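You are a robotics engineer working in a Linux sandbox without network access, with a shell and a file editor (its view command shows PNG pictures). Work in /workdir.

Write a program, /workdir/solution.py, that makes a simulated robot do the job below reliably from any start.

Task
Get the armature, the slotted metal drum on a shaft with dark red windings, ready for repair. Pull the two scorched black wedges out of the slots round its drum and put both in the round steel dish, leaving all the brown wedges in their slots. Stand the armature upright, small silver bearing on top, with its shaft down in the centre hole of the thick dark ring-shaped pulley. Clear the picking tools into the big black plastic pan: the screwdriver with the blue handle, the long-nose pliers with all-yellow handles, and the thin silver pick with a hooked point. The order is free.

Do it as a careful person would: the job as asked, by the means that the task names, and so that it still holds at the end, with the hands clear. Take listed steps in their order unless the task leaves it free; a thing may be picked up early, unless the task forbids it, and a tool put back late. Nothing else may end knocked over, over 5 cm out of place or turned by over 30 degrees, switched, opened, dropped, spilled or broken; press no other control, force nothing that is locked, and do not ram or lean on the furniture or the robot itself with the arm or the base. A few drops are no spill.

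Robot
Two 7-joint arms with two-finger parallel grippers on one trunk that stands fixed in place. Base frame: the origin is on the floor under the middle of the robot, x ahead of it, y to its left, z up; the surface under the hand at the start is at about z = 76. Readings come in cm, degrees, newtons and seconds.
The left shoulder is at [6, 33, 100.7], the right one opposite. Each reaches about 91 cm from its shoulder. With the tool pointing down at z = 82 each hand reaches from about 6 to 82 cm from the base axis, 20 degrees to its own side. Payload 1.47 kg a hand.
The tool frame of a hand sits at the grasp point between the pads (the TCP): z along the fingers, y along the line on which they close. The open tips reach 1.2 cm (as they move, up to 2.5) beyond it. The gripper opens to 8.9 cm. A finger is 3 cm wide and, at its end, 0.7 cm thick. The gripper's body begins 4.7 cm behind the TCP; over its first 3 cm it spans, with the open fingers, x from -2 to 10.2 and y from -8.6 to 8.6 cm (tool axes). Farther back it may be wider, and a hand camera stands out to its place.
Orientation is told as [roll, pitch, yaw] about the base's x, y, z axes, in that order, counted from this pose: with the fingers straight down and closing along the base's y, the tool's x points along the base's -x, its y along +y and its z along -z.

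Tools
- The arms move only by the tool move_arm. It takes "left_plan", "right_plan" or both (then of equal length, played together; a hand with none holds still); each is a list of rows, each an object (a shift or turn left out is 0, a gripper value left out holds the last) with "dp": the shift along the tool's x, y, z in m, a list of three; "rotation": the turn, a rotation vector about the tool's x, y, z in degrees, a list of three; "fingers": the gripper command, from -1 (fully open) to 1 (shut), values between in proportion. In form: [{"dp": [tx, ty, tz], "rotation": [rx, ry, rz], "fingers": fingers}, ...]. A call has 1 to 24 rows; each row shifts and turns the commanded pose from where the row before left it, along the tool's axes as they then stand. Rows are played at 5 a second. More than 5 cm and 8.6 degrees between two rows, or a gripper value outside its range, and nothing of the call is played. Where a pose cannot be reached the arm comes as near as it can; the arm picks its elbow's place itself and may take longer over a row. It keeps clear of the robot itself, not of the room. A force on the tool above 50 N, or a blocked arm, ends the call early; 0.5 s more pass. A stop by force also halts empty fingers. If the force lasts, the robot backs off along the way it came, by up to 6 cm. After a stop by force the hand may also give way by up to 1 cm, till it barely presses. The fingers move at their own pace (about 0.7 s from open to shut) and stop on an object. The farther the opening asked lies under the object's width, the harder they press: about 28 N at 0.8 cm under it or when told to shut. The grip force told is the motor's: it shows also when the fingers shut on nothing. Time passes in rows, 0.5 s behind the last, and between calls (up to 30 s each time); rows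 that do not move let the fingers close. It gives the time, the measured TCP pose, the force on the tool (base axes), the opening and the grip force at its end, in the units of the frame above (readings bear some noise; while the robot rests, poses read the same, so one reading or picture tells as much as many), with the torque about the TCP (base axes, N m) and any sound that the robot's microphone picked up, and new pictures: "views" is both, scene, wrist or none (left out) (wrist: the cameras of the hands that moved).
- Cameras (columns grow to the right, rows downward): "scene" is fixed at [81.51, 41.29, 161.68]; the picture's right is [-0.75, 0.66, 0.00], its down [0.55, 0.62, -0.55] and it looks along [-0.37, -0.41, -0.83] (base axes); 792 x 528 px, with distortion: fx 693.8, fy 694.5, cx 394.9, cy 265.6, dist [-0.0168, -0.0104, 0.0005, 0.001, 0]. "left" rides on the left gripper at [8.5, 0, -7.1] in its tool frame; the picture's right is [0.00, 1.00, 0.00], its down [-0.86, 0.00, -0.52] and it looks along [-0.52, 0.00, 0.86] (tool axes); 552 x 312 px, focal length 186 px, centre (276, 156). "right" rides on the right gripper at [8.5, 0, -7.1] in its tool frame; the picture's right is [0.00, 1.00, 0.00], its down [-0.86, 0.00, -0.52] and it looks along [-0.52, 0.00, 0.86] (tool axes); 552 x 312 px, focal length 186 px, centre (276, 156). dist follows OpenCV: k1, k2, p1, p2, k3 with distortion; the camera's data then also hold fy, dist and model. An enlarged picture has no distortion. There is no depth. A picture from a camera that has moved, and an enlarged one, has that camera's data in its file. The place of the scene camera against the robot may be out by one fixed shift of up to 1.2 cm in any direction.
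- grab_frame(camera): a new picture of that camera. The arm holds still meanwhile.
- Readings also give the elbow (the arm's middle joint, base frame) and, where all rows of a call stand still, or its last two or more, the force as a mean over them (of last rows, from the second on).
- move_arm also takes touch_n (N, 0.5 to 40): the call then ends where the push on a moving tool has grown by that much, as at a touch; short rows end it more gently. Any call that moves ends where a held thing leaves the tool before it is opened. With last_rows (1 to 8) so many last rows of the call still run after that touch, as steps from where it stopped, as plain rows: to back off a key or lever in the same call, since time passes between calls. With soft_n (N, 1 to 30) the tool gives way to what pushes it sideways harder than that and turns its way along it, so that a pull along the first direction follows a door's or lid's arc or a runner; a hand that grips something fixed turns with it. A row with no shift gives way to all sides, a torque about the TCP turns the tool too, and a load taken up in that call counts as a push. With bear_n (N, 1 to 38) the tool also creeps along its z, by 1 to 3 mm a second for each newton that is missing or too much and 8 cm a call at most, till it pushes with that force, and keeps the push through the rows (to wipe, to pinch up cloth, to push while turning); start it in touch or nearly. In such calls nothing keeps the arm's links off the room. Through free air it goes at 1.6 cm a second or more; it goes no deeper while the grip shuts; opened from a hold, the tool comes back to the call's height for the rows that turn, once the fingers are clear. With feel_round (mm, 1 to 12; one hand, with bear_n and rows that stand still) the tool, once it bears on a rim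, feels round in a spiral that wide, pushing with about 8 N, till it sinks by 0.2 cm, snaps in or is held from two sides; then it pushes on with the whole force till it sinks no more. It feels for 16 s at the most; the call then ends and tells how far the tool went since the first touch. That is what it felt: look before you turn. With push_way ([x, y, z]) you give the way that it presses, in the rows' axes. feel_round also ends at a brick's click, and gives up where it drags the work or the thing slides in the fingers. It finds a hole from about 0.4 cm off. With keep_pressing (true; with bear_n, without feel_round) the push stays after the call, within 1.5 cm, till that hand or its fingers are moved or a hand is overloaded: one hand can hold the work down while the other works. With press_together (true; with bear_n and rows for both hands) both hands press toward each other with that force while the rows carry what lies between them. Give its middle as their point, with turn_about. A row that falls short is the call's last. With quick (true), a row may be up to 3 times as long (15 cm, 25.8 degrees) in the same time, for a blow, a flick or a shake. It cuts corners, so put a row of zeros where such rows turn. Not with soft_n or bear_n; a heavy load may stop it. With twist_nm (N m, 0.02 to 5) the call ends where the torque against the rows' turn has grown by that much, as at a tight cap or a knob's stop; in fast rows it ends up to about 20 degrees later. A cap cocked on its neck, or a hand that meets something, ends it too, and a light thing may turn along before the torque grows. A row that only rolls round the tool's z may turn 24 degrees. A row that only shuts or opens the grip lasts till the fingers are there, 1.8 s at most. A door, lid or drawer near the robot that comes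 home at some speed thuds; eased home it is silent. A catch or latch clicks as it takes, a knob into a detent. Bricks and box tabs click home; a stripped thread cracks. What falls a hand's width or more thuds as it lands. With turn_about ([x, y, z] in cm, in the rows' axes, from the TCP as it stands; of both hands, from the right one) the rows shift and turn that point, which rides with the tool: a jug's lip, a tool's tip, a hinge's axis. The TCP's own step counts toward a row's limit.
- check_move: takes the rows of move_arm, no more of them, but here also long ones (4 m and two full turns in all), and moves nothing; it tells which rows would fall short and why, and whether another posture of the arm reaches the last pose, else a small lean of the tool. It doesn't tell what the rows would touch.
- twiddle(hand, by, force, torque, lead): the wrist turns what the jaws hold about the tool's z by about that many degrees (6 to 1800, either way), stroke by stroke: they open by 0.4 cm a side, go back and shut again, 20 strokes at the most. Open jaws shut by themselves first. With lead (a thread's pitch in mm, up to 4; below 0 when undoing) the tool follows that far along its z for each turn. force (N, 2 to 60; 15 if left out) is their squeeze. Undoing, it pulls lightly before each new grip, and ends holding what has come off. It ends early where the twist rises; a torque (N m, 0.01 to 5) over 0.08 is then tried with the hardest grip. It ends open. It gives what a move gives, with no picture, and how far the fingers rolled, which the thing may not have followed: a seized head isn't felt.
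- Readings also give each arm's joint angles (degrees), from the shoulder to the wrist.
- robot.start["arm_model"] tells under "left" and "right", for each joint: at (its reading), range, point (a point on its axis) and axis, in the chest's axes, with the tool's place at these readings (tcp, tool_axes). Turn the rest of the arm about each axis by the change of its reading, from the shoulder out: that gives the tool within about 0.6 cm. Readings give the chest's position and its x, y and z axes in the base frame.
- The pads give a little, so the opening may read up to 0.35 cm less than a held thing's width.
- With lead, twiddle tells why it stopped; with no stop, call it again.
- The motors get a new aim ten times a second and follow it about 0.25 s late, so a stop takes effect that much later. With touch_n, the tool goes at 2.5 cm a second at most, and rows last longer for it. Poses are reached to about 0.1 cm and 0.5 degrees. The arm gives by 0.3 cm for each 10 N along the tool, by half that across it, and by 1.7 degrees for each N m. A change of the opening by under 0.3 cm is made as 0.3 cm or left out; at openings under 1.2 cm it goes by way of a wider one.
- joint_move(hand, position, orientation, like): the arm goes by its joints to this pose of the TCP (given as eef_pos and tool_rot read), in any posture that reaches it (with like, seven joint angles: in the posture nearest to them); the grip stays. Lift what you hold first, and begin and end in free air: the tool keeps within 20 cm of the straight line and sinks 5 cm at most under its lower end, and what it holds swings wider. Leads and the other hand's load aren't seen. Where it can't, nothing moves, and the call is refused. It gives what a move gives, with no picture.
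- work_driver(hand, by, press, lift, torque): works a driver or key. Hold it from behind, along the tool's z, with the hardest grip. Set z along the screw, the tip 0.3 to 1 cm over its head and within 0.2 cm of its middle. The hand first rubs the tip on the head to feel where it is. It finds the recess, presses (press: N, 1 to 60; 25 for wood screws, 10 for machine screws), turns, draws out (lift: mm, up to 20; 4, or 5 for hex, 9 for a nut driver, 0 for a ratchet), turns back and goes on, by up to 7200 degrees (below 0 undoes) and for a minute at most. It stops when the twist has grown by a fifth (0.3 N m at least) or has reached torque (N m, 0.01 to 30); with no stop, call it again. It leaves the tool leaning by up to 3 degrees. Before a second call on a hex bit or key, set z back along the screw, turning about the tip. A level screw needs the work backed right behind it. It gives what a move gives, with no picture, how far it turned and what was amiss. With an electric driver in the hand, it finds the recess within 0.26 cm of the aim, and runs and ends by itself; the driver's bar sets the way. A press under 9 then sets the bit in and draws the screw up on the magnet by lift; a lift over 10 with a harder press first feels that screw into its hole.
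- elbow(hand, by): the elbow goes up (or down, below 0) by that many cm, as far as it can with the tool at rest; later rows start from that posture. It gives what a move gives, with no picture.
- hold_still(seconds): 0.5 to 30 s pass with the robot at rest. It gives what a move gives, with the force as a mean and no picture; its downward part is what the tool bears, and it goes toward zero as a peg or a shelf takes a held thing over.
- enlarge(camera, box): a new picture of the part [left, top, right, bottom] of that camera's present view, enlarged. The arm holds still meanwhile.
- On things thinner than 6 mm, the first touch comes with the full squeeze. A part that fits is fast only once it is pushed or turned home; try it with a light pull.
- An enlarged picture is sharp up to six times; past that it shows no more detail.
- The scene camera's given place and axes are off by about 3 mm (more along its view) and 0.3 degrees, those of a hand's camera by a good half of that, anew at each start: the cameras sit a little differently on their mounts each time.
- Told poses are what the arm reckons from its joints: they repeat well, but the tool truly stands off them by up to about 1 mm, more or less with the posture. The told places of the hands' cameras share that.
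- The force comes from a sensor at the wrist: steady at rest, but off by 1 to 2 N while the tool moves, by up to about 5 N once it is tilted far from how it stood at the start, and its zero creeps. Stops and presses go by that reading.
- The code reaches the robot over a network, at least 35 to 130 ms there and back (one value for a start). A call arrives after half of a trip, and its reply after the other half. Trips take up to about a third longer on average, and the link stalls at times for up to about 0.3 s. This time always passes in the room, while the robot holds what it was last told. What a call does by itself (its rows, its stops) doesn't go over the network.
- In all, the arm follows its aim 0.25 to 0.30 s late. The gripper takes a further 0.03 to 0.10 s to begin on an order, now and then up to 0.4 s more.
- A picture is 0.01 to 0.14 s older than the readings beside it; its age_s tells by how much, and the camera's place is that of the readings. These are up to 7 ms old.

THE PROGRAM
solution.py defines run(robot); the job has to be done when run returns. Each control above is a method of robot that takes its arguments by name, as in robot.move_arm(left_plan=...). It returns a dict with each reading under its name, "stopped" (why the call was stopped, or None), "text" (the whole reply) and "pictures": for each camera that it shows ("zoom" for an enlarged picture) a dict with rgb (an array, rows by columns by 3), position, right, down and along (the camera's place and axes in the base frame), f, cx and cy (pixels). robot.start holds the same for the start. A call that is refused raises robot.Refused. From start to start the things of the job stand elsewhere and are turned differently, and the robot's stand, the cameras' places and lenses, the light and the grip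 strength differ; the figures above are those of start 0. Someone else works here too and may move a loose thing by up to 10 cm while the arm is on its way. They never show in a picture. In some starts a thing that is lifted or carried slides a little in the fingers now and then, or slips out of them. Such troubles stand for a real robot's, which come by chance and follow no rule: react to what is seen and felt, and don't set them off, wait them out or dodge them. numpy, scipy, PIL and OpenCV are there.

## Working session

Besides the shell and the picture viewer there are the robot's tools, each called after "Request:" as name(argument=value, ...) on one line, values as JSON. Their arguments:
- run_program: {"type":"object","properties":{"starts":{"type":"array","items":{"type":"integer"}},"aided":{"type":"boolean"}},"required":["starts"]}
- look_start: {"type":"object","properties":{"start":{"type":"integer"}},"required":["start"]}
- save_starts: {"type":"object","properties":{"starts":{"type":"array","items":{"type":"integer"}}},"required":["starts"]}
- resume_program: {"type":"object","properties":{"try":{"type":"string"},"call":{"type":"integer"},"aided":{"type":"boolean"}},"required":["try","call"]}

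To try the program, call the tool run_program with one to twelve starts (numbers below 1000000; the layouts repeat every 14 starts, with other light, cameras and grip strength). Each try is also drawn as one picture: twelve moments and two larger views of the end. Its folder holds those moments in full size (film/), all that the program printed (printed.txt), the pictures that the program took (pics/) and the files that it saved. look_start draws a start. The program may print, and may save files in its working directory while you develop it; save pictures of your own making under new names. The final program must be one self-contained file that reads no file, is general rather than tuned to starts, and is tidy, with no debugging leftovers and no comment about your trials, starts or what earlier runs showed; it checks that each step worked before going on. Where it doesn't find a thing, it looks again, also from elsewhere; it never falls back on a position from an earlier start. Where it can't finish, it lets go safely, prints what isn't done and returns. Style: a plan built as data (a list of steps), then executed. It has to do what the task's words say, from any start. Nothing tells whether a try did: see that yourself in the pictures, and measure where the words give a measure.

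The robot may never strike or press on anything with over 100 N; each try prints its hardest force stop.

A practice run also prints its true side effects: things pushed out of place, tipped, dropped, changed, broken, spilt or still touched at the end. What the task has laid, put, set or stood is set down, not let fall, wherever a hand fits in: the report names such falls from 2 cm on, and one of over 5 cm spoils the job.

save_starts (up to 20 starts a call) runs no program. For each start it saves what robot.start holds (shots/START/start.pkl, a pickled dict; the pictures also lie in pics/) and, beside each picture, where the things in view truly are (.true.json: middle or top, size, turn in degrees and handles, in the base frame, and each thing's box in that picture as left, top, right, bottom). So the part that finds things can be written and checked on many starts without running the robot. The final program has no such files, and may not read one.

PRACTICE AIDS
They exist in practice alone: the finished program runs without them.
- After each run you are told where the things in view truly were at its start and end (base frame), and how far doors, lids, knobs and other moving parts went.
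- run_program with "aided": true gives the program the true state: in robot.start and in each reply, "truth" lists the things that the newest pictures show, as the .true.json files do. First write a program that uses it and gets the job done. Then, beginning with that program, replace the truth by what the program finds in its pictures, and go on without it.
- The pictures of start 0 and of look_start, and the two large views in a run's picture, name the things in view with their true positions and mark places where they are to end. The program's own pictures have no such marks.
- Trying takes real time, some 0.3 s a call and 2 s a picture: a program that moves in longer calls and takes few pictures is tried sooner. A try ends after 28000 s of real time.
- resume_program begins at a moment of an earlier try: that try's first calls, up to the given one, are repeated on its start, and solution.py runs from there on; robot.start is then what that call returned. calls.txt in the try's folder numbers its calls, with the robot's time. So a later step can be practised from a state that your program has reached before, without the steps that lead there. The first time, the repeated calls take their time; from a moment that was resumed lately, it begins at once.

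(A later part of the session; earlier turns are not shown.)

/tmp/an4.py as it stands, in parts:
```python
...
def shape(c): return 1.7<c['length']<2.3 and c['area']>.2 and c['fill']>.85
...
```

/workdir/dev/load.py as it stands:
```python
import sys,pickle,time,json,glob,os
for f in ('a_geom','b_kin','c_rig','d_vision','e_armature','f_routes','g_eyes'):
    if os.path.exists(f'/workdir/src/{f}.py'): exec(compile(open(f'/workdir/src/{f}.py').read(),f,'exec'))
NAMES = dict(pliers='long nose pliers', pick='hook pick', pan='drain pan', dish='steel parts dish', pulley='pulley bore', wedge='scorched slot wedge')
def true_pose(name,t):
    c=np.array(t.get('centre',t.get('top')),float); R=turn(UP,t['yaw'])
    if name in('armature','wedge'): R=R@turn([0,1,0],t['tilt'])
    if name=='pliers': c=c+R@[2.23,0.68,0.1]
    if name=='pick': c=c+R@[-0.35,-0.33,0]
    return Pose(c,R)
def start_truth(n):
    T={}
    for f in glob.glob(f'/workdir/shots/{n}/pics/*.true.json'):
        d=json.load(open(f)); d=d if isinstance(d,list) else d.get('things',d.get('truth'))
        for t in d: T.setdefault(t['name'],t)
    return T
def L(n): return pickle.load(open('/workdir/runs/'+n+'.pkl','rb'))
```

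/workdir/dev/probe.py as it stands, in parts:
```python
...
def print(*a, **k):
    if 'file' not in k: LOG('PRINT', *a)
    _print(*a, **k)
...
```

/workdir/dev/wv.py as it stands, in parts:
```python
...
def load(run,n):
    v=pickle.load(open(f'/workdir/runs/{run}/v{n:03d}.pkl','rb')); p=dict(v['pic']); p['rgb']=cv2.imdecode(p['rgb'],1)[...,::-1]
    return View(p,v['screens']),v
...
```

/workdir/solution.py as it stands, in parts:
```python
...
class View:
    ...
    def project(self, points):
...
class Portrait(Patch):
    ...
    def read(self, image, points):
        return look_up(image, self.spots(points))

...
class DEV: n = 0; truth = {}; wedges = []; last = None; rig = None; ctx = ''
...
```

```bash
cd /workdir; cat src/f_routes.py; cat dev/probe.py; cat dev/x_face.py
```

```text
# --------------------------------------------------------------------------- grasps and routes

# Places along a thing to take it by, its widths there, their slack, the extra opening on the way down,
# how high above the bench the finger tips may stop, how far they press into it as they shut, the thing's middle,
# and how far its far end sags if it pivots in the grip. Where a thing flares toward its tail, the raised corners
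# of leaning fingers would ride over it. A very thin one is nipped by their low corners, which stand aside by toe.
Grip = namedtuple("Grip", "stations widths slack spread highest press middle sag flaring toe", defaults=((), 0.0))
GRIPS = {
    "screwdriver": Grip((-6.5, -5.0), (2.6, 2.6), 0.45, 1.1, 1.7, -0.05, 0.0, 8.0),
    "pliers": Grip((-3.2, 1.0, -5.4), (3.95, 1.9, 4.3), 0.6, 1.15, 0.85, 0.1, -2.2, 4.0, flaring=(0, 2)),
    "pick": Grip((1.9, 0.6, 3.4), (0.85, 0.85, 0.85), 0.2, 1.5, 0.85, -0.03, 0.6, 3.0),
    "wedge": Grip((0.0,), (0.3,), 0.22, 1.4, 0.7, 0.4, 0.0, 0.0, toe=0.85),
}
LEAN_COSTS = {0: 0, 10: 1, 18: 3, 28: 7, -15: 6}
MAT = TABLE + 0.5
DISH_FLOOR = TABLE + 1.4
OVER_PULLEY = SEATED + 5.0      # heights of the armature's middle: with its shaft clear of the pulley,
OVER_MAT = SEATED + 2.4         # and clear of the small things on the mat
WEDGES_FACE = -142.0            # the azimuth from which one hand reaches both wedges while the other steadies
CARRY = TABLE + 8.0             # finger tips pass over the rims at this height
FINGER_WIDTH = 3.0
HAND_CORNERS = np.array([(x, s * y, z) for s in (-1, 1) for x, y, z in
                         [(2, 3, -4.7), (2, 7, -4.7), (-2, 3, -4.7), (-2, 7, -4.7), (6, 2, -4.7), (10, 2, -4.7),
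                          (1.5, 4, -2), (-1.5, 4, -2)]])
OPEN_TIPS = np.array([(x, s * y, 1.5) for s in (-1, 1) for x in (-1.5, 1.5) for y in (4.4, 5.2)])

Fetch = namedtuple("Fetch", "station way lean yaw")
Stand = namedtuple("Stand", "side slant camera_up tilt yaw")
Pull = namedtuple("Pull", "tilt skew")


def flat_grasp(name, thing, how):
    """The pose in which the fingers straddle a thing that lies flat, their lowest corners on the mat."""
    grip = GRIPS[name]
    R = leaning(azimuth_of(thing.R[:, 0]) + how.way, how.lean)
    point = at_height(thing.p + grip.stations[how.station] * thing.R[:, 0], MAT)
    aside = 0.4 * FINGER_WIDTH * R[2, 0] + grip.toe * np.sign(how.lean)
    lowest_corner = 0.5 * FINGER_WIDTH * abs(R[2, 0]) * UP + aside * R[:, 0] * [1, 1, 0]
    return Pose(point + lowest_corner - tip_reach(grip.widths[how.station]) * R[:, 2], R)


def turning_point(start, goal, dish):
    """A point between start and the robot from which the way to goal passes wide of the dish, if it can."""
    def room(point):
        return min(13, round(min(flat_distance(point + f * (goal - point), dish.p) for f in np.linspace(0, 1, 9))))

    return max((np.array([min(start[0], goal[0] + ahead), *start[1:]]) for ahead in (12, 16, 20, 24)), key=room)


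def flat_carry(name, thing, grasp, berth, yaw, dish):
    """Lift the thing, draw it off the clutter toward the robot and up, then turn it and bring it over its berth."""
    grip, rise = GRIPS[name], (CARRY + tip_reach(0) - grasp.p[2]) * UP
    lifted, middle = shifted(grasp, rise), thing.p + grip.middle * thing.R[:, 0] + rise
    corner = turning_point(middle, berth.p, dish) + grip.sag * UP
    drawn = shifted(lifted, corner - middle)
    return [lifted, drawn] + swung(drawn, corner, yaw, at_height(berth.p, corner[2]))


def crowding(pose, armature):
    """A cost for a hand whose body comes close to the armature."""
    if armature is None:
        return 0.0
    corners = pose.p + HAND_CORNERS @ pose.R.T
    gap = min(np.linalg.norm(corners - armature.p - s * armature.R[:, 2], axis=1).min() - r
              for s, r in ((0.0, 4.0), (2.8, 1.6), (4.6, 1.2)))
    return 8.0 * max(0.0, 2.5 - gap)


def is_firm(grip, how):
    """Whether the fingers get a firm hold of a thing when they lean in this way."""
    tail_side_raised = how.lean * heading(how.way)[0] < 0
    return not (tail_side_raised and how.station in grip.flaring or grip.toe and not how.lean)


def fetch_routes(rig, name, thing, berths, dish, armature):
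    grip, routes = GRIPS[name], []
    hows = map(Fetch._make, itertools.product(range(len(grip.stations)), (0, 180), LEAN_COSTS, [0]))
    for hand, how in itertools.product(SIDE, [how for how in hows if is_firm(grip, how)]):
        grasp = flat_grasp(name, thing, how)
        hover = shifted(grasp, 6 * UP)
        cost = 3 * how.station + LEAN_COSTS[how.lean] + crowding(grasp, armature)
        for berth in berths:
            for yaw in both_ways(azimuth_of(berth.R[:, 0]) - azimuth_of(thing.R[:, 0])):
                carry = flat_carry(name, thing, grasp, berth, yaw, dish)
                poses = [rig.over(hand, hover), hover, grasp] + carry + [shifted(carry[-1], -(8 + grip.sag) * UP)]
                routes.append(Route(hand, poses, cost + abs(yaw) / 90, how._replace(yaw=round(yaw))))
    return routes


def side_frame(armature, side):
    """The armature's axes, the first pointing to the side that the hand comes from.

    That side is an azimuth where it stands, and an angle from the top where it lies."""
    if stands(armature):
        return frame(armature.R[:, 2], heading(side))
    return frame(armature.R[:, 2], UP) @ turn(UP, side)


def drum_grasp(armature, how):
    """The pose with the fingers on two sides of the drum and the hand slanting off the armature's axis."""
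    R = side_frame(armature, how.side) @ turn([0, 1, 0], how.slant)
    tips = armature.p - 0.13 * armature.R[:, 2] - 1.1 * R[:, 2] - 0.4 * R[:, 0]
    return Pose(tips + tip_reach(2 * DRUM_RADIUS) * R[:, 2], frame(-R[:, 2], R[:, 0] * (-1 if how.camera_up else 1)))


def facing(armature, side):
    """The azimuth to which the hand's side of the armature points once it has been tipped upright."""
    return side if stands(armature) else azimuth_of(-armature.R[:, 2])


def carried(grasp, thing, goal):
    """Where the hand that holds the thing so has to be for the thing to be at goal."""
    Q = goal.R @ thing.R.T
    return Pose(goal.p + Q @ (grasp.p - thing.p), Q @ grasp.R)


def scrapes(pose):
    """Whether the body of the hand comes down among the things on the mat."""
    return (pose.p + HAND_CORNERS @ pose.R.T)[:, 2].min() < TABLE + 2.8 or pose.R[2, 2] > -0.45


def stubbing(grasp, pulley):
    """A cost for open fingers that would come down on the pulley or the mat before they are round the drum."""
    tips = grasp.p + OPEN_TIPS @ grasp.R.T
    ground = np.where(np.linalg.norm((tips - pulley.p)[:, :2], axis=1) < extent("pulley") + 0.3, pulley.p[2], MAT)
    return 25 * max(0.0, np.max(ground - tips[:, 2]))


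def drum_grasps(rig, armature, pulley, slants):
    """Routes as far as a grasp on the drum."""
    sides = range(80, 281, 20) if stands(armature) else (0, 15, -15, 25, -25)
    for hand, side, slant, camera_up in itertools.product(SIDE, sides, slants, (True, False)):
        how = Stand(side, slant, camera_up, 0, 0)
        grasp = drum_grasp(armature, how)
        hover = backed(grasp, 7)
        if not scrapes(grasp):
            cost = stubbing(grasp, pulley) + (abs(side - 180) / 30 if stands(armature) else abs(side) / 8)
            yield Route(hand, [rig.over(hand, hover), hover, grasp], cost, how)


def extended(route, poses, cost, how):
    return Route(route.hand, route.poses + poses, route.cost + cost, how)


def tipping_carry(arm, armature, grasp, pulley, how):
    """Lift the armature, turn it where the arm has room, and hold it at its new tilt just short of the pulley."""
    off = (armature.p - pulley.p) * [1, 1, 0]
    in_front = np.linalg.norm(off) > 11.5 and unit(off)[0] < -0.7
    middle = at_height(armature.p, max(LYING, armature.p[2]) + 2.6 if in_front else OVER_PULLEY)
    lifted = shifted(grasp, middle - armature.p)
    turning = swung(lifted, middle, how.yaw, middle)
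    inward = max((arm.drawn_in(pose, 2.0).p - pose.p for pose in turning), key=np.linalg.norm)
    short = (at_height(pulley.p, OVER_MAT) + 12 * unit(off + inward) if in_front
             else at_height(pulley.p, OVER_PULLEY) + 12 * heading(180))
    goal = Pose(short, turn(UP, facing(armature, how.side) + how.yaw) @ turn([0, 1, 0], -how.tilt))
    tipped = carried(grasp, Pose(armature.p, side_frame(armature, how.side)), goal)
    return [lifted] + [shifted(pose, inward) for pose in [lifted] + turning] + [tipped]


def stand_routes(rig, armature, pulley, wedges):
    """Ways to stand the armature in the pulley, cheapest where its scorched wedges come to face the hands."""
    routes = []
    for route in drum_grasps(rig, armature, pulley, (45, 53, 37, 60)):
        grasp, (side, slant, camera_up, _, _) = route.poses[-1], route.detail
        held = Pose(armature.p, side_frame(armature, side))
        offset = azimuth_of(np.sum(wedges, axis=0) @ held.R) if len(wedges) else 0.0
        for end in WEDGES_FACE - 9 + np.array([0, -8, 8, -18, -30, -45, -60, -80, 20]):
            seated = carried(grasp, held, Pose(at_height(pulley.p, SEATED), turn(UP, end)))
            seating = [shifted(seated, (OVER_PULLEY - SEATED) * UP), seated]
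            miss = abs(wrap(end + offset - WEDGES_FACE))
            for yaw in both_ways(end - facing(armature, side)):
                how = route.detail._replace(yaw=round(yaw))
                carry = tipping_carry(rig.arms[route.hand], armature, grasp, pulley, how)
                cost = 20 * np.tanh(miss / 70) + abs(yaw) / 90 + abs(slant - 45) / 5 + 6 * (not camera_up)
                routes.append(extended(route, carry + seating, cost, how))
    return [route for route in routes if not scrapes(route.poses[-1])]


def turning_carry(armature, grasp, yaw):
    """Turn the armature about its axis, lifted off its seat but with the shaft in the hole."""
    return swung(shifted(grasp, 0.9 * UP), armature.p, yaw, armature.p)


def turning_routes(rig, armature, pulley, out):
    """Ways to turn the seated armature, cheapest where they bring the slot at `out` to face the hands."""
    wanted, routes = wrap(WEDGES_FACE - azimuth_of(out)), []
    for route, share in itertools.product(drum_grasps(rig, armature, pulley, (45, 53, 37)), (1, 0.75, 0.55, 0.35)):
        how = route.detail._replace(yaw=round(share * wanted))
        cost = abs(wanted - how.yaw) / 5 + abs(how.slant - 45) / 5 + 6 * (not how.camera_up)
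        routes.append(extended(route, turning_carry(armature, route.poses[-1], how.yaw), cost, how))
    return routes


def righting_routes(rig, armature, pulley):
    """Ways to lay the armature down in front of the pulley: bearing up, or else at least turned toward the robot."""
    tilts, routes = {RESTING_TILTS[0], round(np.degrees(np.arccos(armature.R[2, 2])))}, []
    grasps = drum_grasps(rig, armature, pulley, range(30, 151, 15))
    for route, tilt, yaw in itertools.product(grasps, tilts, range(-180, 181, 45)):
        grasp, how = route.poses[-1], route.detail._replace(tilt=tilt, yaw=yaw)
        carry = tipping_carry(rig.arms[route.hand], armature, grasp, pulley, how)
        laid = Pose(at_height(carry[-1].p, LYING), carry[-1].R)
        cost = abs(yaw) / 45 + 8 * (2 + grasp.R[2, 2] + laid.R[2, 2])
        if tilt != RESTING_TILTS[0]:
            cost += 15 + 15 * max(0.0, 0.3 - heading(facing(armature, how.side) + yaw)[0])
        routes.append(extended(route, carry + [laid], cost, how))
    return [route for route in routes if not scrapes(route.poses[-1])]


def wedge_grasp(armature, out, how):
    """The pose with the finger tips against the drum's upper edge, on either side of a wedge."""
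    R = leaning(azimuth_of(-out) + how.skew, how.tilt)
    edge = armature.p + DRUM_RADIUS * out + DRUM_TOP * armature.R[:, 2]
    return Pose(edge + 0.33 * R[:, 0] - (tip_reach(0) - 0.03) * R[:, 2], R)


def wedge_carry(grasp, out, berth, release):
    """Draw the wedge up out of its slot and away from the armature, and bring it over its berth."""
    drawn = shifted(grasp, 1.6 * UP)
    return [drawn, shifted(drawn, 5 * out), Pose(at_height(berth, CARRY) - tip_reach(0) * release[:, 2], release)]


def pull_routes(rig, armature, out, berth):
    routes = []
    for hand, tilt, skew, lean in itertools.product(SIDE, (45, 54, 62), (0, -9, 9), (0, 22)):
        how = Pull(tilt, skew)
        grasp = wedge_grasp(armature, out, how)
        hover = backed(grasp, 2)
        outward = azimuth_of(berth - rig.arms[hand].shoulder)
        aside = 0 if lean else 20 * np.sign(wrap(azimuth_of(-out) - outward))
        carry = wedge_carry(grasp, out, berth, leaning(outward + aside, lean))
        viewpoint = shifted(grasp, 11 * out + 4 * UP)
        poses = [rig.over(hand, viewpoint), viewpoint, hover, grasp] + carry + [shifted(carry[-1], -8 * UP)]
        routes.append(Route(hand, poses, (tilt - 45) / 4 + abs(skew) + lean / 10 + 8 * (hand == "left"), how))
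    return routes


def bearing_grasp(armature, R):
    """The pose with the lower corners of the fingers on the bearing."""
    upward = R[:, 0] * np.sign(R[2, 0])
    return Pose(armature.p + 3.7 * armature.R[:, 2] + 1.5 * upward - 2.2 * R[:, 2], R)


def steady_routes(rig, hand, armature, other_heading):
    """Ways to take the standing armature by its bearing, well aside of the other hand."""
    routes = []
    for apart, tilt, camera_up in itertools.product((90, 100, 115), (50, 60, 40), (False, True)):
        R = leaning(other_heading - SIDE[hand] * apart, tilt)
        grasp = bearing_grasp(armature, R if camera_up else rolled(R))
        hover = backed(grasp, 7)
        cost = abs(apart - 100) / 5 + abs(tilt - 50) / 4 + 10 * camera_up
        routes.append(Route(hand, [rig.over(hand, hover), hover, grasp], cost))
    return routes

# ===== DEV PROBE (not part of the final program)
import pickle, time as _time, sys as _sys
NAMES = dict(pliers='long nose pliers', pick='hook pick', pan='drain pan', dish='steel parts dish', pulley='pulley bore', wedge='scorched slot wedge')
def LOG(*a): print(*[np.round(x, 2).tolist() if isinstance(x, (float, np.floating, np.ndarray)) else x for x in a], file=open('log.txt', 'a'))
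def true_pose(name, t):
    c = np.array(t.get('centre', t.get('top')), float); R = turn(UP, t['yaw'])
    if name in ('armature', 'wedge'): R = R @ turn([0, 1, 0], t['tilt'])
    if name == 'pliers': c = c + R @ [2.23, 0.68, 0.1]
    if name == 'pick': c = c + R @ [-0.35, -0.33, 0]
    return Pose(c, R)
class DEV: n = 0; truth = {}; wedges = []; last = None; rig = None; ctx = ''
_call = Rig.call
def call(self, control, **a):
    DEV.rig = self
    try: r = _call(self, control, **a)
    except Setback as e: LOG('  REFUSED', str(e)[:150]); raise
    if r.get('stopped') and 'as much as was asked' not in r['stopped']: LOG('  STOP', r['stopped'][:90])
    if control in ('grab_frame', 'enlarge'):
        DEV.last = r
        tr = r.get('truth', [])
        for t in tr:
            if 'yaw' in t and t['name'] not in ('slot wedge', 'scorched slot wedge', 'wire scrap', 'screw'):
                o = DEV.truth.get(t['name']); c = t.get('centre', t.get('top'))
                if o and np.linalg.norm(np.subtract(o.get('centre', o.get('top')), c)) > 0.6: LOG('   ~', t['name'], o.get('centre', o.get('top')), o['yaw'], '->', c, t['yaw'], t.get('tilt'))
                DEV.truth[t['name']] = t
        DEV.wedges = [t for t in tr if t['name'] == 'scorched slot wedge']
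    return r
Rig.call = call
_vinit = View.__init__
def vinit(self, picture, screens=()):
    _vinit(self, picture, screens)
    if len(screens):
        DEV.n += 1; self.id = DEV.n
        f = _sys._getframe(2); names = []
        while f and len(names) < 5: names.append(f.f_code.co_name + ':' + str(f.f_locals.get('name', '')) ); f = f.f_back
        pic = dict(picture); pic['rgb'] = cv2.imencode('.png', picture['rgb'][..., ::-1])[1]
        pickle.dump(dict(pic=pic, screens=screens, truth=dict(DEV.truth), seen=[t['name'] for t in DEV.last.get('truth', [])], wedges=DEV.wedges, ctx=names, poses={h: tuple(DEV.rig.pose(h)) for h in SIDE}, open={h: DEV.rig.opening(h) for h in SIDE}), open('v%03d.pkl' % DEV.n, 'wb'))
View.__init__ = vinit
def err(name, pose):
    t = DEV.truth.get(NAMES.get(name, name))
    if name == 'wedge': t = min(DEV.wedges, key=lambda t: flat_distance(t['centre'], pose.p), default=None)
    if not t: return ['at', pose.p]
    tp = true_pose(name, t)
    b = DEV.truth.get('armature bearing')
    if name == 'armature' and b and abs(np.linalg.norm(np.subtract(b['centre'], tp.p)) - 4.35) < .4: tp = Pose(tp.p, frame(np.subtract(b['centre'], tp.p), [1, .1, 0]))
    if name == 'armature': return ['err', pose.p - tp.p, round(float(np.degrees(np.arccos(min(1, pose.R[:, 2] @ tp.R[:, 2])))), 1)]
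    return ['err', (pose.p - tp.p)[:2], round(float(wrap(azimuth_of(pose.R[:, 0]) - t['yaw'] if name != 'wedge' else azimuth_of(pose.R[:, 0]) - azimuth_of(tp.R[:, 2]), SHAPES[name].period or 1e-3)))]
def logged(fn, fmt):
    def g(*a, **k):
        r = fn(*a, **k); x = fmt(r, *a, **k)
        if x: LOG(*x)
        return r
    return g
measure_flat = logged(measure_flat, lambda r, name, v, g: _sys._getframe(2).f_code.co_name != '<genexpr>' and ['  v%d' % DEV.n, name, float(r.score), *err(name, r.pose), ' '.join('%.2f' % c for c in DEV.cov) if SHAPES[name].tells else ''])
pose_armature = logged(pose_armature, lambda r, *a: ['  v%d' % DEV.n, 'armature', float(r.score), *err('armature', r.pose)])
measure_armature = logged(measure_armature, lambda r, *a: _sys._getframe(2).f_code.co_name == 'armature_at' and ['  v%d' % DEV.n, 'armature_at', float(r.score), *err('armature', r.pose)])
def _ws(r, view, arm):
    d, sg = r; R = frame(arm.R[:, 2], view.eye - arm.p); t = DEV.truth.get('armature')
    tw = [round(azimuth_of((np.array(w['centre']) - t['centre']) @ R)) for w in DEV.wedges if t and np.linalg.norm(np.array(w['centre']) - t['centre']) < 4.5]
    return ['  signs', ' '.join('%d:%.2f' % (azimuth_of(x @ R), y) for x, y in zip(d, sg)), 'true', tw]
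_cov = tell_margins
def tell_margins(*a):
    DEV.cov = _cov(*a); return DEV.cov
spot_wedges = logged(spot_wedges, lambda r, v, c, *a: ['  v%d' % DEV.n, 'wedges', *[(round(float(x.score), 2), x.pose.p[:2].round(1).tolist()) for x in r], 'true', [w['centre'] for w in DEV.wedges]])
wedge_signs = logged(wedge_signs, _ws)
Job.begin = logged(Job.begin, lambda r, self, topic, routes: ['ROUTE', topic, r.hand, tuple(r.detail), 't', round(self.rig.now['time_s'])])
Job.feel = logged(Job.feel, lambda r, self, hand, *a: r > 0.15 and ['  feel', hand, r, 'z', self.rig.pose(hand).p[2]])
Job.clasp = logged(Job.clasp, lambda r, self, hand, *a: ['  clasp', hand, r, 'N', self.rig.now[hand + '_finger_force']])
Job.lower = logged(Job.lower, lambda r, self, depth, *a: ['  lower', self.load.name, 'high by', r])
Rig.rest = logged(Rig.rest, lambda r, *a: ['  rest', r])
Eyes.survey = logged(Eyes.survey, lambda r, self, k: ['SURVEY', k])
_print = print
def print(*a, **k):
    if 'file' not in k: LOG('PRINT', *a)
    _print(*a, **k)
best_flat = logged(best_flat, lambda r, name, v, *a: ['  v%d' % DEV.n, name, float(r.score), *err(name, r.pose)])
Eyes.triangulate = logged(Eyes.triangulate, lambda r, self, name, *a: ['TRI', name, float(r.score), *(err(name, r.pose) if r.pose else [])])
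Eyes.find = logged(Eyes.find, lambda r, self, name: ['FOUND', name, *err(name, r), 't', round(self.rig.now['time_s'])])
count_wedges = logged(count_wedges, lambda r, *a: ['  v%d' % DEV.n, 'wedges', 'count', r, 'true', [w['centre'] for w in DEV.wedges]])

# ===== DEV: wedges facing awkwardly, and one wedge let fall
BUDGET = dict(wedge=1)
_carry = Job.carry
def rng(self):
    if not hasattr(self, 'rng'): self.rng = np.random.default_rng(int(abs(self.rig.robot.start['pictures']['scene']['position'][0]) * 1000) + 5)
    return self.rng
def carry(self, poses, step=2.5):
    name, hand = self.load.name, self.load.hand
    pieces = subdivide(self.rig.pose(hand), poses, step, 8.0)
    if BUDGET.get(name, 0) > 0 and _sys._getframe(1).f_code.co_name == 'pull_wedge' and len(pieces) > 6 and rng(self).random() < 0.6:
        BUDGET[name] -= 1; k = self.rng.integers(4, len(pieces) - 2)
        if not self.rig.slide(hand, pieces[:k], step=step + .1, swing=8.1):
            LOG('DROP', name, k, 'of', len(pieces), 'at', self.rig.pose(hand).p)
            self.rig.set_opening(hand, min(FULL_OPENING, self.rig.opening(hand) + 1.3)); self.rig.rest(hand)
        self.check_hold('left the tool')
    _carry(self, poses, step)
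Job.carry = carry
def twisted(job): return hasattr(job, 'tw')
def twist(job):
    import os
    n = int(''.join(c for c in os.getcwd().split('start')[-1] if c.isdigit()) or rng(job).integers(100))
    job.tw = [[55], [60, 50], [70, 70], [-60], [45, 40], [-60, -55]][rng(job).integers(6) if n > 999 else n % 6]
    for x in job.tw:
        LOG('TWIST', x); job.turn_armature(heading(WEDGES_FACE + x)); job.withdraw(); job.armature_stands()
PLAN[:] = PLAN[:1] + [Step('twist', twisted, twist, ())] + PLAN[1:3] + PLAN[7:]; PASSES = 1
```

```bash
cd /workdir; cat dev/wv.py; cat /tmp/pick.py; cat /tmp/ev.py; cat dev/drops3.py | head -60
```

```text
exec(open('/workdir/dev/load.py').read())
def load(run,n):
    v=pickle.load(open(f'/workdir/runs/{run}/v{n:03d}.pkl','rb')); p=dict(v['pic']); p['rgb']=cv2.imdecode(p['rgb'],1)[...,::-1]
    return View(p,v['screens']),v
def true_arm(v):
    t=v['truth']['armature']; c=np.array(t['centre'],float)
    b=v['truth'].get('armature bearing')
    ax=unit(np.array(b['centre'])-c) if b and abs(np.linalg.norm(np.array(b['centre'])-c)-4.35)<0.4 else true_pose('armature',t).R[:,2]
    return Pose(c,frame(ax,[1,0.1,0]))
import sys,glob,cv2,numpy as np
run=sys.argv[1]; tiles=[]
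for n in sys.argv[2:]:
    f=glob.glob(f'/workdir/runs/{run}/pics/{int(n):03d}_*.png')[0]
    im=cv2.resize(cv2.imread(f),(480,272),interpolation=cv2.INTER_AREA)
    cv2.putText(im,f.split('/')[-1],(4,16),0,0.55,(0,255,255),2); tiles.append(im)
while len(tiles)%3: tiles.append(np.zeros_like(tiles[0]))
cv2.imwrite('/tmp/a.png',np.vstack([np.hstack(tiles[i:i+3]) for i in range(0,len(tiles),3)]))
exec(open('/workdir/dev/wv.py').read())
pos=neg=tot=0
rows=sum([pickle.load(open('/tmp/barsb%d.pkl'%k,'rb')) for k in (0,1)],[]); vis={r['f']:r['vis'] for r in rows}
for f,c,loose,foc in pickle.load(open('/workdir/runs/looseset.pkl','rb'))[int(sys.argv[1])::2]:
    view,v=load(f.split('/')[-2],int(f[-7:-4]))
    found=[s for s in spot_wedges(view,c,8) if s.score>=.55]
    expect=lambda w: view.eye+(np.array(w)-view.eye)*(76.5-view.eye[2])/(w[2]-view.eye[2])
    for w in vis[f]:
        if w[2]<77 and foc>400: tot+=1; pos+=any(flat_distance(expect(w),s.pose.p)<1 for s in found)
    for s in found:
        if all(flat_distance(expect(w),s.pose.p)>1 for w in loose): neg+=1; print('neg',f,s.score,s.pose.p.round(1),int(foc))
print(pos,tot,neg)

# ===== DEV: let things fall on purpose, to exercise the recovery
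BUDGET = dict(armature=0, wedge=2, pick=0, screwdriver=0, pliers=0)
CHANCE = dict(wedge=1.0, pliers=1.0)
_carry = Job.carry
def carry(self, poses, step=2.5):
    if not hasattr(self, 'rng'): self.rng = np.random.default_rng(int(abs(self.rig.robot.start['pictures']['scene']['position'][0]) * 1000) + SEED)
    name, hand = self.load.name, self.load.hand
    pieces = subdivide(self.rig.pose(hand), poses, step, 8.0)
    if BUDGET[name] > 0 and _sys._getframe(1).f_code.co_name == 'pull_wedge' and len(pieces) > 6 and self.rng.random() < CHANCE[name]:
        BUDGET[name] -= 1; k = self.rng.integers(3, len(pieces) - 2)
        if not self.rig.slide(hand, pieces[:k], step=step + .1, swing=8.1):
            LOG('DROP', name, k, 'of', len(pieces), 'at', self.rig.pose(hand).p)
            self.rig.set_opening(hand, min(FULL_OPENING, self.rig.opening(hand) + 1.3)); self.rig.rest(hand)
        self.check_hold('left the tool')
    _carry(self, poses, step)
Job.carry = carry
SEED = 3
PLAN[:] = PLAN[:3] + PLAN[6:]
```

```bash
cd /workdir; cat > /tmp/lw.py <<'EOF'
import sys, pickle, cv2, numpy as np
sys.path.insert(0,'/workdir')
import importlib.util
src=open('/workdir/solution.py').read().split('# ===== DEV')[0]
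S={}; exec(src,S)
tiles=[]
for run,ns,w in [('055_start137',range(78,88),(66.8,-4.3,77.0)),('055_start138',range(64,69),(62.2,.7,77.5)),('055_start139',range(75,80),(62.7,-4.4,77.4))]:
    k=0
    for n in ns:
        d=pickle.load(open(f'/workdir/runs/{run}/v{n:03d}.pkl','rb'))
        pic=dict(d['pic']); pic['rgb']=cv2.imdecode(pic['rgb'],1)[...,::-1]
        v=S['View'](pic,d['screens'])
        px=v.project(np.array(w))
        h,wd=pic['rgb'].shape[:2]
        if 20<px[0]<wd-20 and 20<px[1]<h-20 and k<2:
            im=np.ascontiguousarray(pic['rgb'][...,::-1]).copy()
            cv2.circle(im,tuple(int(x) for x in px),45,(0,0,255),1)
            cv2.putText(im,f'{run[-3:]} v{n}',(5,15),0,.5,(0,0,255))
            tiles.append(cv2.resize(im,(552,312))); k+=1
    while k<2: tiles.append(np.zeros((312,552,3),np.uint8)); k+=1
cv2.imwrite('/tmp/a.png',np.vstack([np.hstack(tiles[i:i+2]) for i in range(0,6,2)]))
EOF
python3 /tmp/lw.py
```

```text
(no output)
```

View /tmp/a.png

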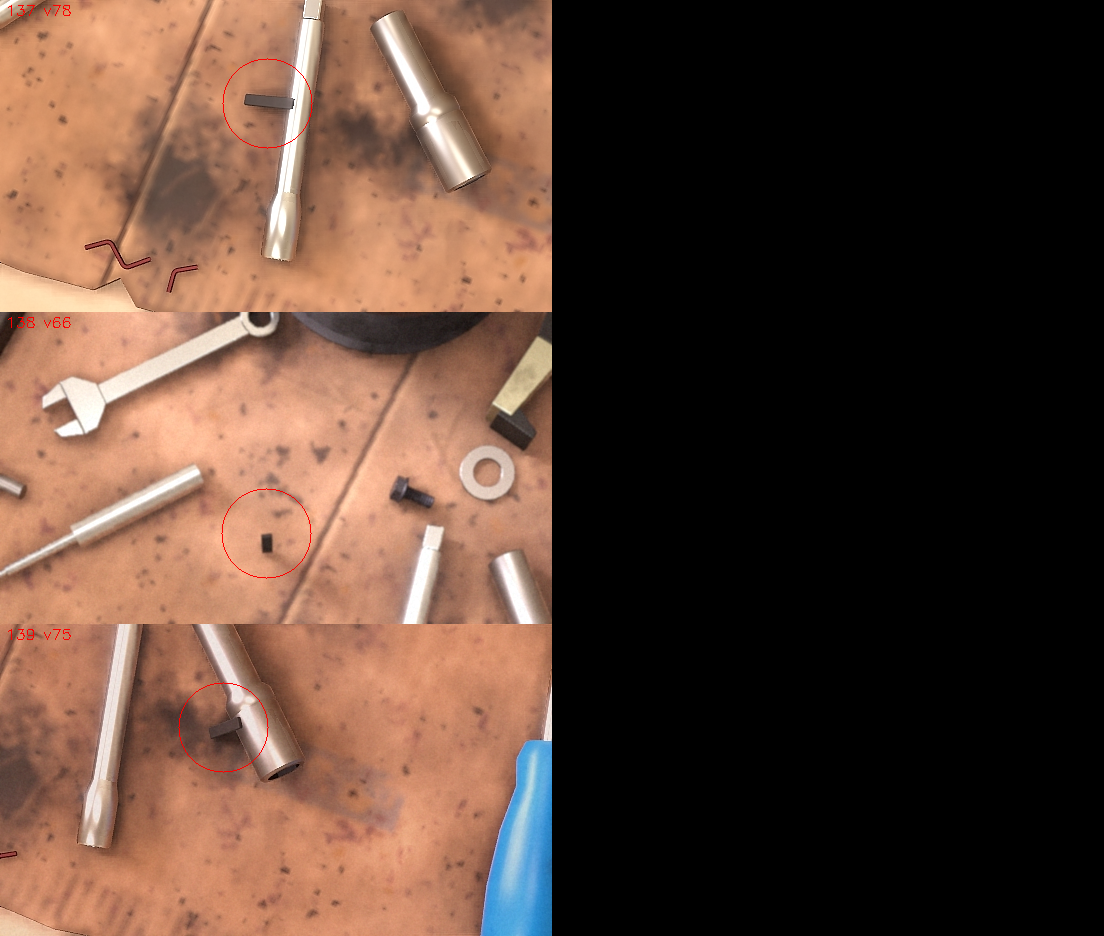

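```bash
cd /workdir; for s in 137 138 139 140 141 142; do echo "=== $s"; grep -E "ROUTE|DROP|STOP|PRINT|clasp|feel|lower|TWIST" runs/055_start$s/log.txt | cut -c1-150; done
```

```text
=== 137
ROUTE armature right (0, 45, True, 0, 161) t 68
  clasp right 7.56 N 28.1
  lower armature high by -0.16
TWIST -60
ROUTE turning right (180, 45, True, 0, 60) t 109
  clasp right 7.56 N 28.1
  lower armature high by -0.01
TWIST -55
ROUTE turning left (140, 45, True, 0, 55) t 146
  clasp left 7.6 N 27.9
  lower armature high by -0.04
ROUTE turning left (200, 37, True, 0, -82) t 209
  clasp left 7.6 N 28.1
  lower armature high by -0.06
ROUTE pull right (45, 0) t 279
  clasp left 2.28 N 27.9
  feel right 0.75 z 85.21
  clasp right 0.15 N 24.2
  STOP stopped in row 23 (right hand): the held thing left the tool; the commanded pose is now th
PRINT Setback on the way to 'one scorched wedge lies in the dish': the wedge slipped out of the fingers.
ROUTE turning left (200, 45, True, 0, -82) t 382
  clasp left 7.6 N 28.1
  lower armature high by -0.11
ROUTE pull right (54, 0) t 438
  clasp left 2.58 N 28.0
  feel right 0.72 z 84.82
  clasp right 0.15 N 24.2
DROP wedge 5 of 21 at [65.27, -5.52, 86.62]
PRINT Setback on the way to 'both scorched wedges lie in the dish': the wedge slipped out of the fingers.
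PRINT Lost on the way to 'both scorched wedges lie in the dish': a wedge is nowhere to be seen.
PRINT Lost on the way to 'both scorched wedges lie in the dish': a wedge is nowhere to be seen.
PRINT Not done: both scorched wedges lie in the dish.
=== 138
ROUTE armature left (0, 45, True, 0, 161) t 60
  clasp left 7.56 N 27.7
  lower armature high by -0.13
TWIST 55
ROUTE turning left (160, 45, True, 0, -55) t 102
  clasp left 7.56 N 27.6
  lower armature high by -0.01
ROUTE pull right (54, 0) t 183
  clasp left 2.68 N 28.4
  feel right 0.32 z 84.56
  clasp right 0.16 N 23.4
  lower wedge high by 0.64
ROUTE pull left (54, 0) t 272
  clasp right 2.65 N 27.5
  feel left 8.4 z 88.51
PRINT Setback on the way to 'both scorched wedges lie in the dish': the hand met something on its way.
ROUTE pull left (45, 0) t 334
  clasp right 2.29 N 27.8
  feel left 0.75 z 85.22
  clasp left 0.16 N 24.0
  STOP stopped in row 7 (left hand): the held thing left the tool; the commanded pose is now the 
PRINT Setback on the way to 'both scorched wedges lie in the dish': the wedge slipped out of the fingers.
PRINT Lost on the way to 'both scorched wedges lie in the dish': a wedge is nowhere to be seen.
PRINT Lost on the way to 'both scorched wedges lie in the dish': a wedge is nowhere to be seen.
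PRINT Not done: both scorched wedges lie in the dish.
=== 139
ROUTE armature left (0, 45, True, 0, 161) t 64
  clasp left 7.55 N 28.2
  lower armature high by -0.23
TWIST 60
ROUTE turning left (160, 45, True, 0, -60) t 106
  clasp left 7.55 N 27.9
  lower armature high by 0.36
TWIST 50
ROUTE turning left (180, 45, True, 0, -50) t 137
  clasp left 7.62 N 27.9
  lower armature high by 0.05
ROUTE turning left (140, 53, True, 0, 83) t 227
  clasp left 7.55 N 27.6
  lower armature high by 0.04
ROUTE pull right (45, 0) t 268
  clasp left 2.65 N 27.7
  feel right 0.62 z 85.09
  clasp right 0.17 N 23.9
DROP wedge 6 of 22 at [61.92, -6.66, 86.69]
PRINT Setback on the way to 'one scorched wedge lies in the dish': the wedge slipped out of the fingers.
ROUTE pull right (54, 0) t 358
  feel right 0.68 z 84.89
  clasp right 0.17 N 24.1
  lower wedge high by 0.93
PRINT Lost on the way to 'both scorched wedges lie in the dish': a wedge is nowhere to be seen.
PRINT Lost on the way to 'both scorched wedges lie in the dish': a wedge is nowhere to be seen.
PRINT Not done: both scorched wedges lie in the dish.
=== 140
ROUTE armature left (0, 45, True, 0, 161) t 64
  clasp left 7.55 N 27.4
  lower armature high by -0.32
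TWIST 70
ROUTE turning left (160, 45, True, 0, -70) t 107
  clasp left 7.55 N 27.8
  lower armature high by -0.07
TWIST 70
ROUTE turning left (180, 45, True, 0, -70) t 140
  clasp left 7.55 N 28.3
  lower armature high by 0.04
ROUTE pull left (45, 0) t 237
  clasp right 2.65 N 27.6
  feel left 0.76 z 85.17
  clasp left 0.17 N 23.3
  lower wedge high by 1.14
ROUTE turning left (200, 37, True, 0, -112) t 333
  clasp left 7.55 N 28.0
  lower armature high by 0.16
ROUTE turning left (220, 37, True, 0, -112) t 392
  clasp left 7.62 N 28.3
  lower armature high by 0.09
ROUTE pull right (45, 0) t 443
  clasp left 2.52 N 28.1
  feel right 0.99 z 85.39
  clasp right 0.17 N 24.2
  lower wedge high by 0.84
PRINT The job is done.
=== 141
ROUTE armature left (0, 45, True, 0, 161) t 68
  clasp left 7.55 N 22.7
  lower armature high by -0.17
TWIST -60
ROUTE turning left (160, 45, True, 0, 60) t 110
  clasp left 7.55 N 22.6
  lower armature high by -0.06
ROUTE pull right (62, -9) t 187
  clasp left 2.59 N 23.1
  feel right 0.73 z 84.66
  clasp right 0.16 N 18.6
DROP wedge 14 of 25 at [51.17, -24.95, 86.57]
PRINT Setback on the way to 'one scorched wedge lies in the dish': the wedge slipped out of the fingers.
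ROUTE wedge right (0, 180, 10, 69) t 266
  feel right 0.6 z 78.92
PRINT Setback on the way to 'one scorched wedge lies in the dish': the fingers closed to 0.00 cm, not on something 0.3 cm wide.
ROUTE wedge right (0, 180, 18, 67) t 312
  feel right 0.2 z 85.4
  feel right 0.44 z 78.87
  clasp right 0.35 N 20.0
  lower wedge high by 0.6
ROUTE turning left (220, 37, True, 0, -112) t 396
  clasp left 7.55 N 22.3
  lower armature high by -0.14
ROUTE pull right (54, 0) t 452
  clasp left 2.53 N 23.3
  feel right 0.64 z 84.87
  clasp right 0.16 N 18.7
  lower wedge high by 0.81
PRINT The job is done.
=== 142
ROUTE armature left (0, 45, True, 0, 162) t 60
  feel left 0.18 z 87.07
  clasp left 7.56 N 28.6
  STOP stopped in row 7 (left hand): the held thing left the tool; the commanded pose is now the 
PRINT Setback on the way to 'the armature stands upright in the pulley': the armature slipped out of the fingers.
ROUTE armature left (0, 53, True, 0, 6) t 95
  clasp left 7.6 N 28.5
  lower armature high by 0.29
TWIST 45
ROUTE turning left (180, 45, True, 0, -45) t 130
  clasp left 7.56 N 28.1
  lower armature high by 0.06
TWIST 40
ROUTE turning left (160, 45, True, 0, -40) t 160
  clasp left 7.6 N 27.7
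  lower armature high by 0.0
ROUTE pull right (45, 0) t 246
  feel right 0.75 z 85.24
  clasp right 0.17 N 23.5
DROP wedge 10 of 20 at [53.56, 0.16, 86.79]
PRINT Setback on the way to 'one scorched wedge lies in the dish': the wedge slipped out of the fingers.
ROUTE wedge left (0, 0, 10, 7) t 299
  feel left 0.93 z 79.25
  clasp left 0.17 N 23.8
  STOP stopped in row 6 (left hand): the held thing left the tool; the commanded pose is now the 
PRINT Setback on the way to 'one scorched wedge lies in the dish': the wedge slipped out of the fingers.
ROUTE wedge left (0, 180, 10, 5) t 351
  feel left 1.77 z 80.09
PRINT Setback on the way to 'one scorched wedge lies in the dish': the fingers did not get down beside the wedge.
ROUTE wedge right (0, 0, 10, 5) t 395
  feel right 0.89 z 79.21
  clasp right 0.17 N 24.1
  lower wedge high by 0.29
ROUTE pull left (45, 0) t 458
  clasp right 2.65 N 28.2
  feel left 0.64 z 85.09
  clasp left 0.17 N 24.0
  lower wedge high by 0.82
PRINT The job is done.
```

```bash
cd /workdir; ls runs/055_start137 | grep -v '^v[0-9]'; echo; for d in runs/0*_start*; do n=$(grep -c "left the tool" $d/calls.txt 2>/dev/null); p=$(grep -o "the [a-z]* \(slipped\|slid\)" $d/printed.txt 2>/dev/null | tr '\n' ';'); dr=$(grep -c DROP $d/log.txt 2>/dev/null); [ -n "$p" ] && echo "$(basename $d) drops=$dr $p"; done | cut -c1-170 | tail -70; ls -d runs/0*_start* | wc -l
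```

```text
calls.txt
film
film.png
log.txt
pics
printed.txt
solution.py

009_start0 drops=0 the armature slipped;
009_start10 drops=0 the armature slipped;the pliers slipped;the pliers slipped;
012_start10 drops=0 the armature slipped;
012_start3 drops=0 the armature slipped;
013_start10 drops=0 the armature slipped;the pliers slipped;
014_start21 drops=4 the armature slid;the armature slipped;the armature slipped;the wedge slipped;the screwdriver slipped;
014_start24 drops=4 the armature slipped;the armature slipped;the wedge slipped;the screwdriver slipped;
014_start30 drops=3 the armature slipped;the armature slipped;the wedge slipped;
014_start39 drops=2 the armature slipped;the armature slipped;the pliers slipped;the pliers slipped;
015_start39 drops=4 the armature slipped;the armature slipped;the armature slipped;the armature slipped;
015_start44 drops=2 the armature slipped;the armature slipped;
015_start52 drops=4 the armature slipped;the armature slipped;the armature slipped;the armature slipped;
015_start59 drops=1 the armature slipped;the armature slid;the armature slid;the armature slid;
016_start39 drops=4 the armature slipped;the armature slipped;the armature slipped;the armature slid;the armature slipped;the armature slipped;
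016_start44 drops=4 the armature slipped;the armature slipped;the armature slipped;the armature slipped;
016_start59 drops=4 the armature slipped;the armature slipped;the armature slipped;the armature slipped;the armature slipped;
017_start24 drops=4 the armature slipped;the armature slipped;the wedge slipped;the screwdriver slipped;
017_start39 drops=4 the armature slipped;the armature slipped;the wedge slipped;the wedge slipped;the screwdriver slipped;
017_start62 drops=2 the armature slipped;the wedge slipped;
017_start77 drops=5 the armature slipped;the armature slipped;the wedge slipped;the screwdriver slipped;the pliers slipped;the wedge slipped;
020_start62 drops=5 the wedge slipped;the wedge slipped;the pliers slipped;the pliers slipped;the pliers slipped;
020_start77 drops=6 the wedge slipped;the wedge slipped;the wedge slipped;the wedge slipped;the wedge slipped;the wedge slipped;the pliers slipped;the pliers slipped;the 
020_start85 drops=5 the armature slid;the wedge slipped;the wedge slipped;the wedge slipped;the pliers slipped;the pliers slipped;the pliers slipped;
026_start111 drops=0 the pliers slipped;
027_start112 drops=0 the wedge slipped;
027_start114 drops=0 the wedge slipped;
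028_start121 drops=2 the wedge slipped;the wedge slipped;
028_start122 drops=2 the wedge slipped;the wedge slipped;
028_start123 drops=2 the wedge slipped;the wedge slipped;
028_start124 drops=2 the wedge slipped;the wedge slipped;the wedge slipped;the wedge slipped;
029_start200 drops= the armature slipped;
029_start201 drops= the wedge slipped;the wedge slipped;
036_start125 drops=2 the wedge slipped;the wedge slipped;
036_start126 drops=2 the wedge slipped;the wedge slipped;the wedge slipped;
036_start127 drops=2 the wedge slipped;the wedge slipped;
036_start128 drops=2 the wedge slipped;the wedge slipped;
036_start129 drops=2 the wedge slipped;the wedge slipped;the wedge slipped;
036_start130 drops=2 the wedge slipped;the wedge slipped;
037_start207 drops= the armature slipped;
038_start215 drops= the pliers slipped;
038_start220 drops= the pliers slipped;the pliers slipped;
046_start10 drops=0 the pliers slipped;
048_start225 drops= the armature slipped;
048_start226 drops= the armature slipped;
052_start230 drops= the armature slid;
052_start231 drops= the pliers slipped;
054_start131 drops=2 the armature slipped;the armature slipped;
054_start132 drops=2 the armature slipped;the armature slipped;
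054_start133 drops=2 the armature slipped;the armature slipped;
054_start134 drops=2 the armature slipped;the armature slipped;
054_start135 drops=2 the armature slipped;the armature slipped;the wedge slipped;the wedge slipped;
054_start136 drops=2 the armature slipped;the armature slipped;
055_start137 drops=1 the wedge slipped;the wedge slipped;
055_start138 drops=0 the wedge slipped;
055_start139 drops=1 the wedge slipped;
055_start141 drops=1 the wedge slipped;
055_start142 drops=1 the armature slipped;the wedge slipped;the wedge slipped;
154
```

```bash
cd /workdir; cat > /tmp/rest.py <<'EOF'
import glob,pickle,numpy as np,os
for d in sorted(glob.glob('/workdir/runs/0*_start*')):
    p=open(d+'/printed.txt').read() if os.path.exists(d+'/printed.txt') else ''
    if 'wedge slipped' not in p and 'slid off' not in p: continue
    seen=[]
    for f in sorted(glob.glob(d+'/v*.pkl')):
        try: v=pickle.load(open(f,'rb'))
        except Exception: continue
        dish=v['truth'].get('steel parts dish')
        for w in v.get('wedges',[]):
            c=np.array(w['centre'])
            if c[2]<80.5 and dish and np.hypot(*(c-dish['centre'])[:2])>7.5:
                if not any(np.linalg.norm(c-s[0])<0.8 for s in seen): seen.append((c,w.get('tilt'),f[-7:-4]))
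    print(os.path.basename(d),' | '.join(f"{s[0].round(1).tolist()} t{s[1]} v{s[2]}" for s in seen))
EOF
python3 /tmp/rest.py; cat runs/029_start201/printed.txt
```

```text
014_start21 [49.1, -2.6, 79.3] t118 v020 | [48.4, -0.8, 76.8] t118 v020 | [48.6, -3.1, 80.1] t53 v032 | [50.8, -2.4, 78.1] t53 v032 | [54.8, -15.1, 76.7] t90 v096
014_start24 [65.6, -2.8, 76.7] t90 v035
014_start30 [60.2, 4.4, 77.1] t111 v016 | [60.2, 1.3, 77.0] t109 v016 | [57.8, 4.8, 78.6] t53 v018 | [57.7, 1.6, 78.6] t53 v018 | [71.6, -2.4, 77.4] t45 v050
017_start24 [65.8, -3.0, 76.7] t90 v037
017_start39 [64.1, 1.2, 79.7] t125 v020 | [52.3, -27.8, 76.1] t90 v043
017_start62 [69.5, -2.0, 76.6] t90 v034
017_start77 [58.0, -15.1, 76.7] t90 v037 | [58.1, -15.9, 76.6] t90 v067 | [66.9, -14.5, 76.6] t90 v070 | [67.3, -15.2, 76.6] t90 v292
020_start62 [63.1, -4.0, 77.4] t33 v030 | [59.5, 0.9, 76.7] t90 v045
020_start77 [57.0, -14.3, 76.7] t90 v029 | [53.3, -16.1, 76.1] t90 v044 | [46.5, -18.6, 76.1] t90 v059 | [46.2, -19.5, 76.1] t90 v064 | [47.3, -18.2, 76.1] t90 v087
020_start85 [40.2, -35.6, 76.2] t90 v034
027_start112 
027_start114 
028_start121 [53.4, -10.5, 76.1] t90 v031 | [44.3, -9.1, 76.1] t90 v061 | [55.6, -5.8, 76.7] t90 v079
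028_start122 [70.7, 9.6, 77.5] t0 v040
028_start123 [56.6, -24.6, 76.2] t90 v030 | [67.7, -2.4, 76.7] t90 v046
028_start124 [56.1, -19.8, 76.7] t90 v031 | [59.2, -14.7, 76.6] t90 v042 | [58.7, -14.0, 76.6] t90 v074 | [58.3, -13.0, 76.6] t90 v077 | [47.5, -30.4, 76.1] t90 v083 | [46.7, -25.4, 76.2] t90 v137
029_start201 
036_start125 [62.9, -11.6, 77.5] t0 v031 | [53.9, -20.0, 76.2] t90 v048
036_start126 [70.3, -1.3, 76.6] t90 v030 | [63.2, 4.6, 76.7] t90 v208 | [62.5, 1.5, 76.6] t90 v235
036_start127 [54.4, -21.7, 76.5] t73 v030 | [53.4, -20.6, 76.1] t90 v035 | [37.9, -32.2, 76.2] t90 v051
036_start128 [72.1, 0.6, 78.8] t0 v043 | [52.1, -5.0, 76.2] t90 v060
036_start129 [58.6, -15.0, 76.7] t90 v031 | [49.1, -14.0, 76.2] t90 v054
036_start130 [60.7, -2.3, 76.7] t90 v031 | [53.6, -2.2, 76.7] t90 v046 | [56.5, -6.0, 76.7] t90 v069
054_start135 [67.5, -0.7, 79.7] t53 v018 | [54.3, -8.4, 76.6] t90 v054 | [53.7, -9.1, 76.4] t74 v074
055_start137 [66.8, -4.3, 77.0] t63 v073
055_start138 [62.2, 0.7, 77.5] t0 v059
055_start139 [62.7, -4.4, 77.4] t145 v046
055_start141 [53.4, -23.4, 76.2] t90 v034
055_start142 [55.7, -0.2, 76.7] t90 v044
Setback on the way to 'both scorched wedges lie in the dish': the wedge slipped out of the fingers.
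Setback on the way to 'both scorched wedges lie in the dish': the wedge slipped out of the fingers.
The job is done.
```

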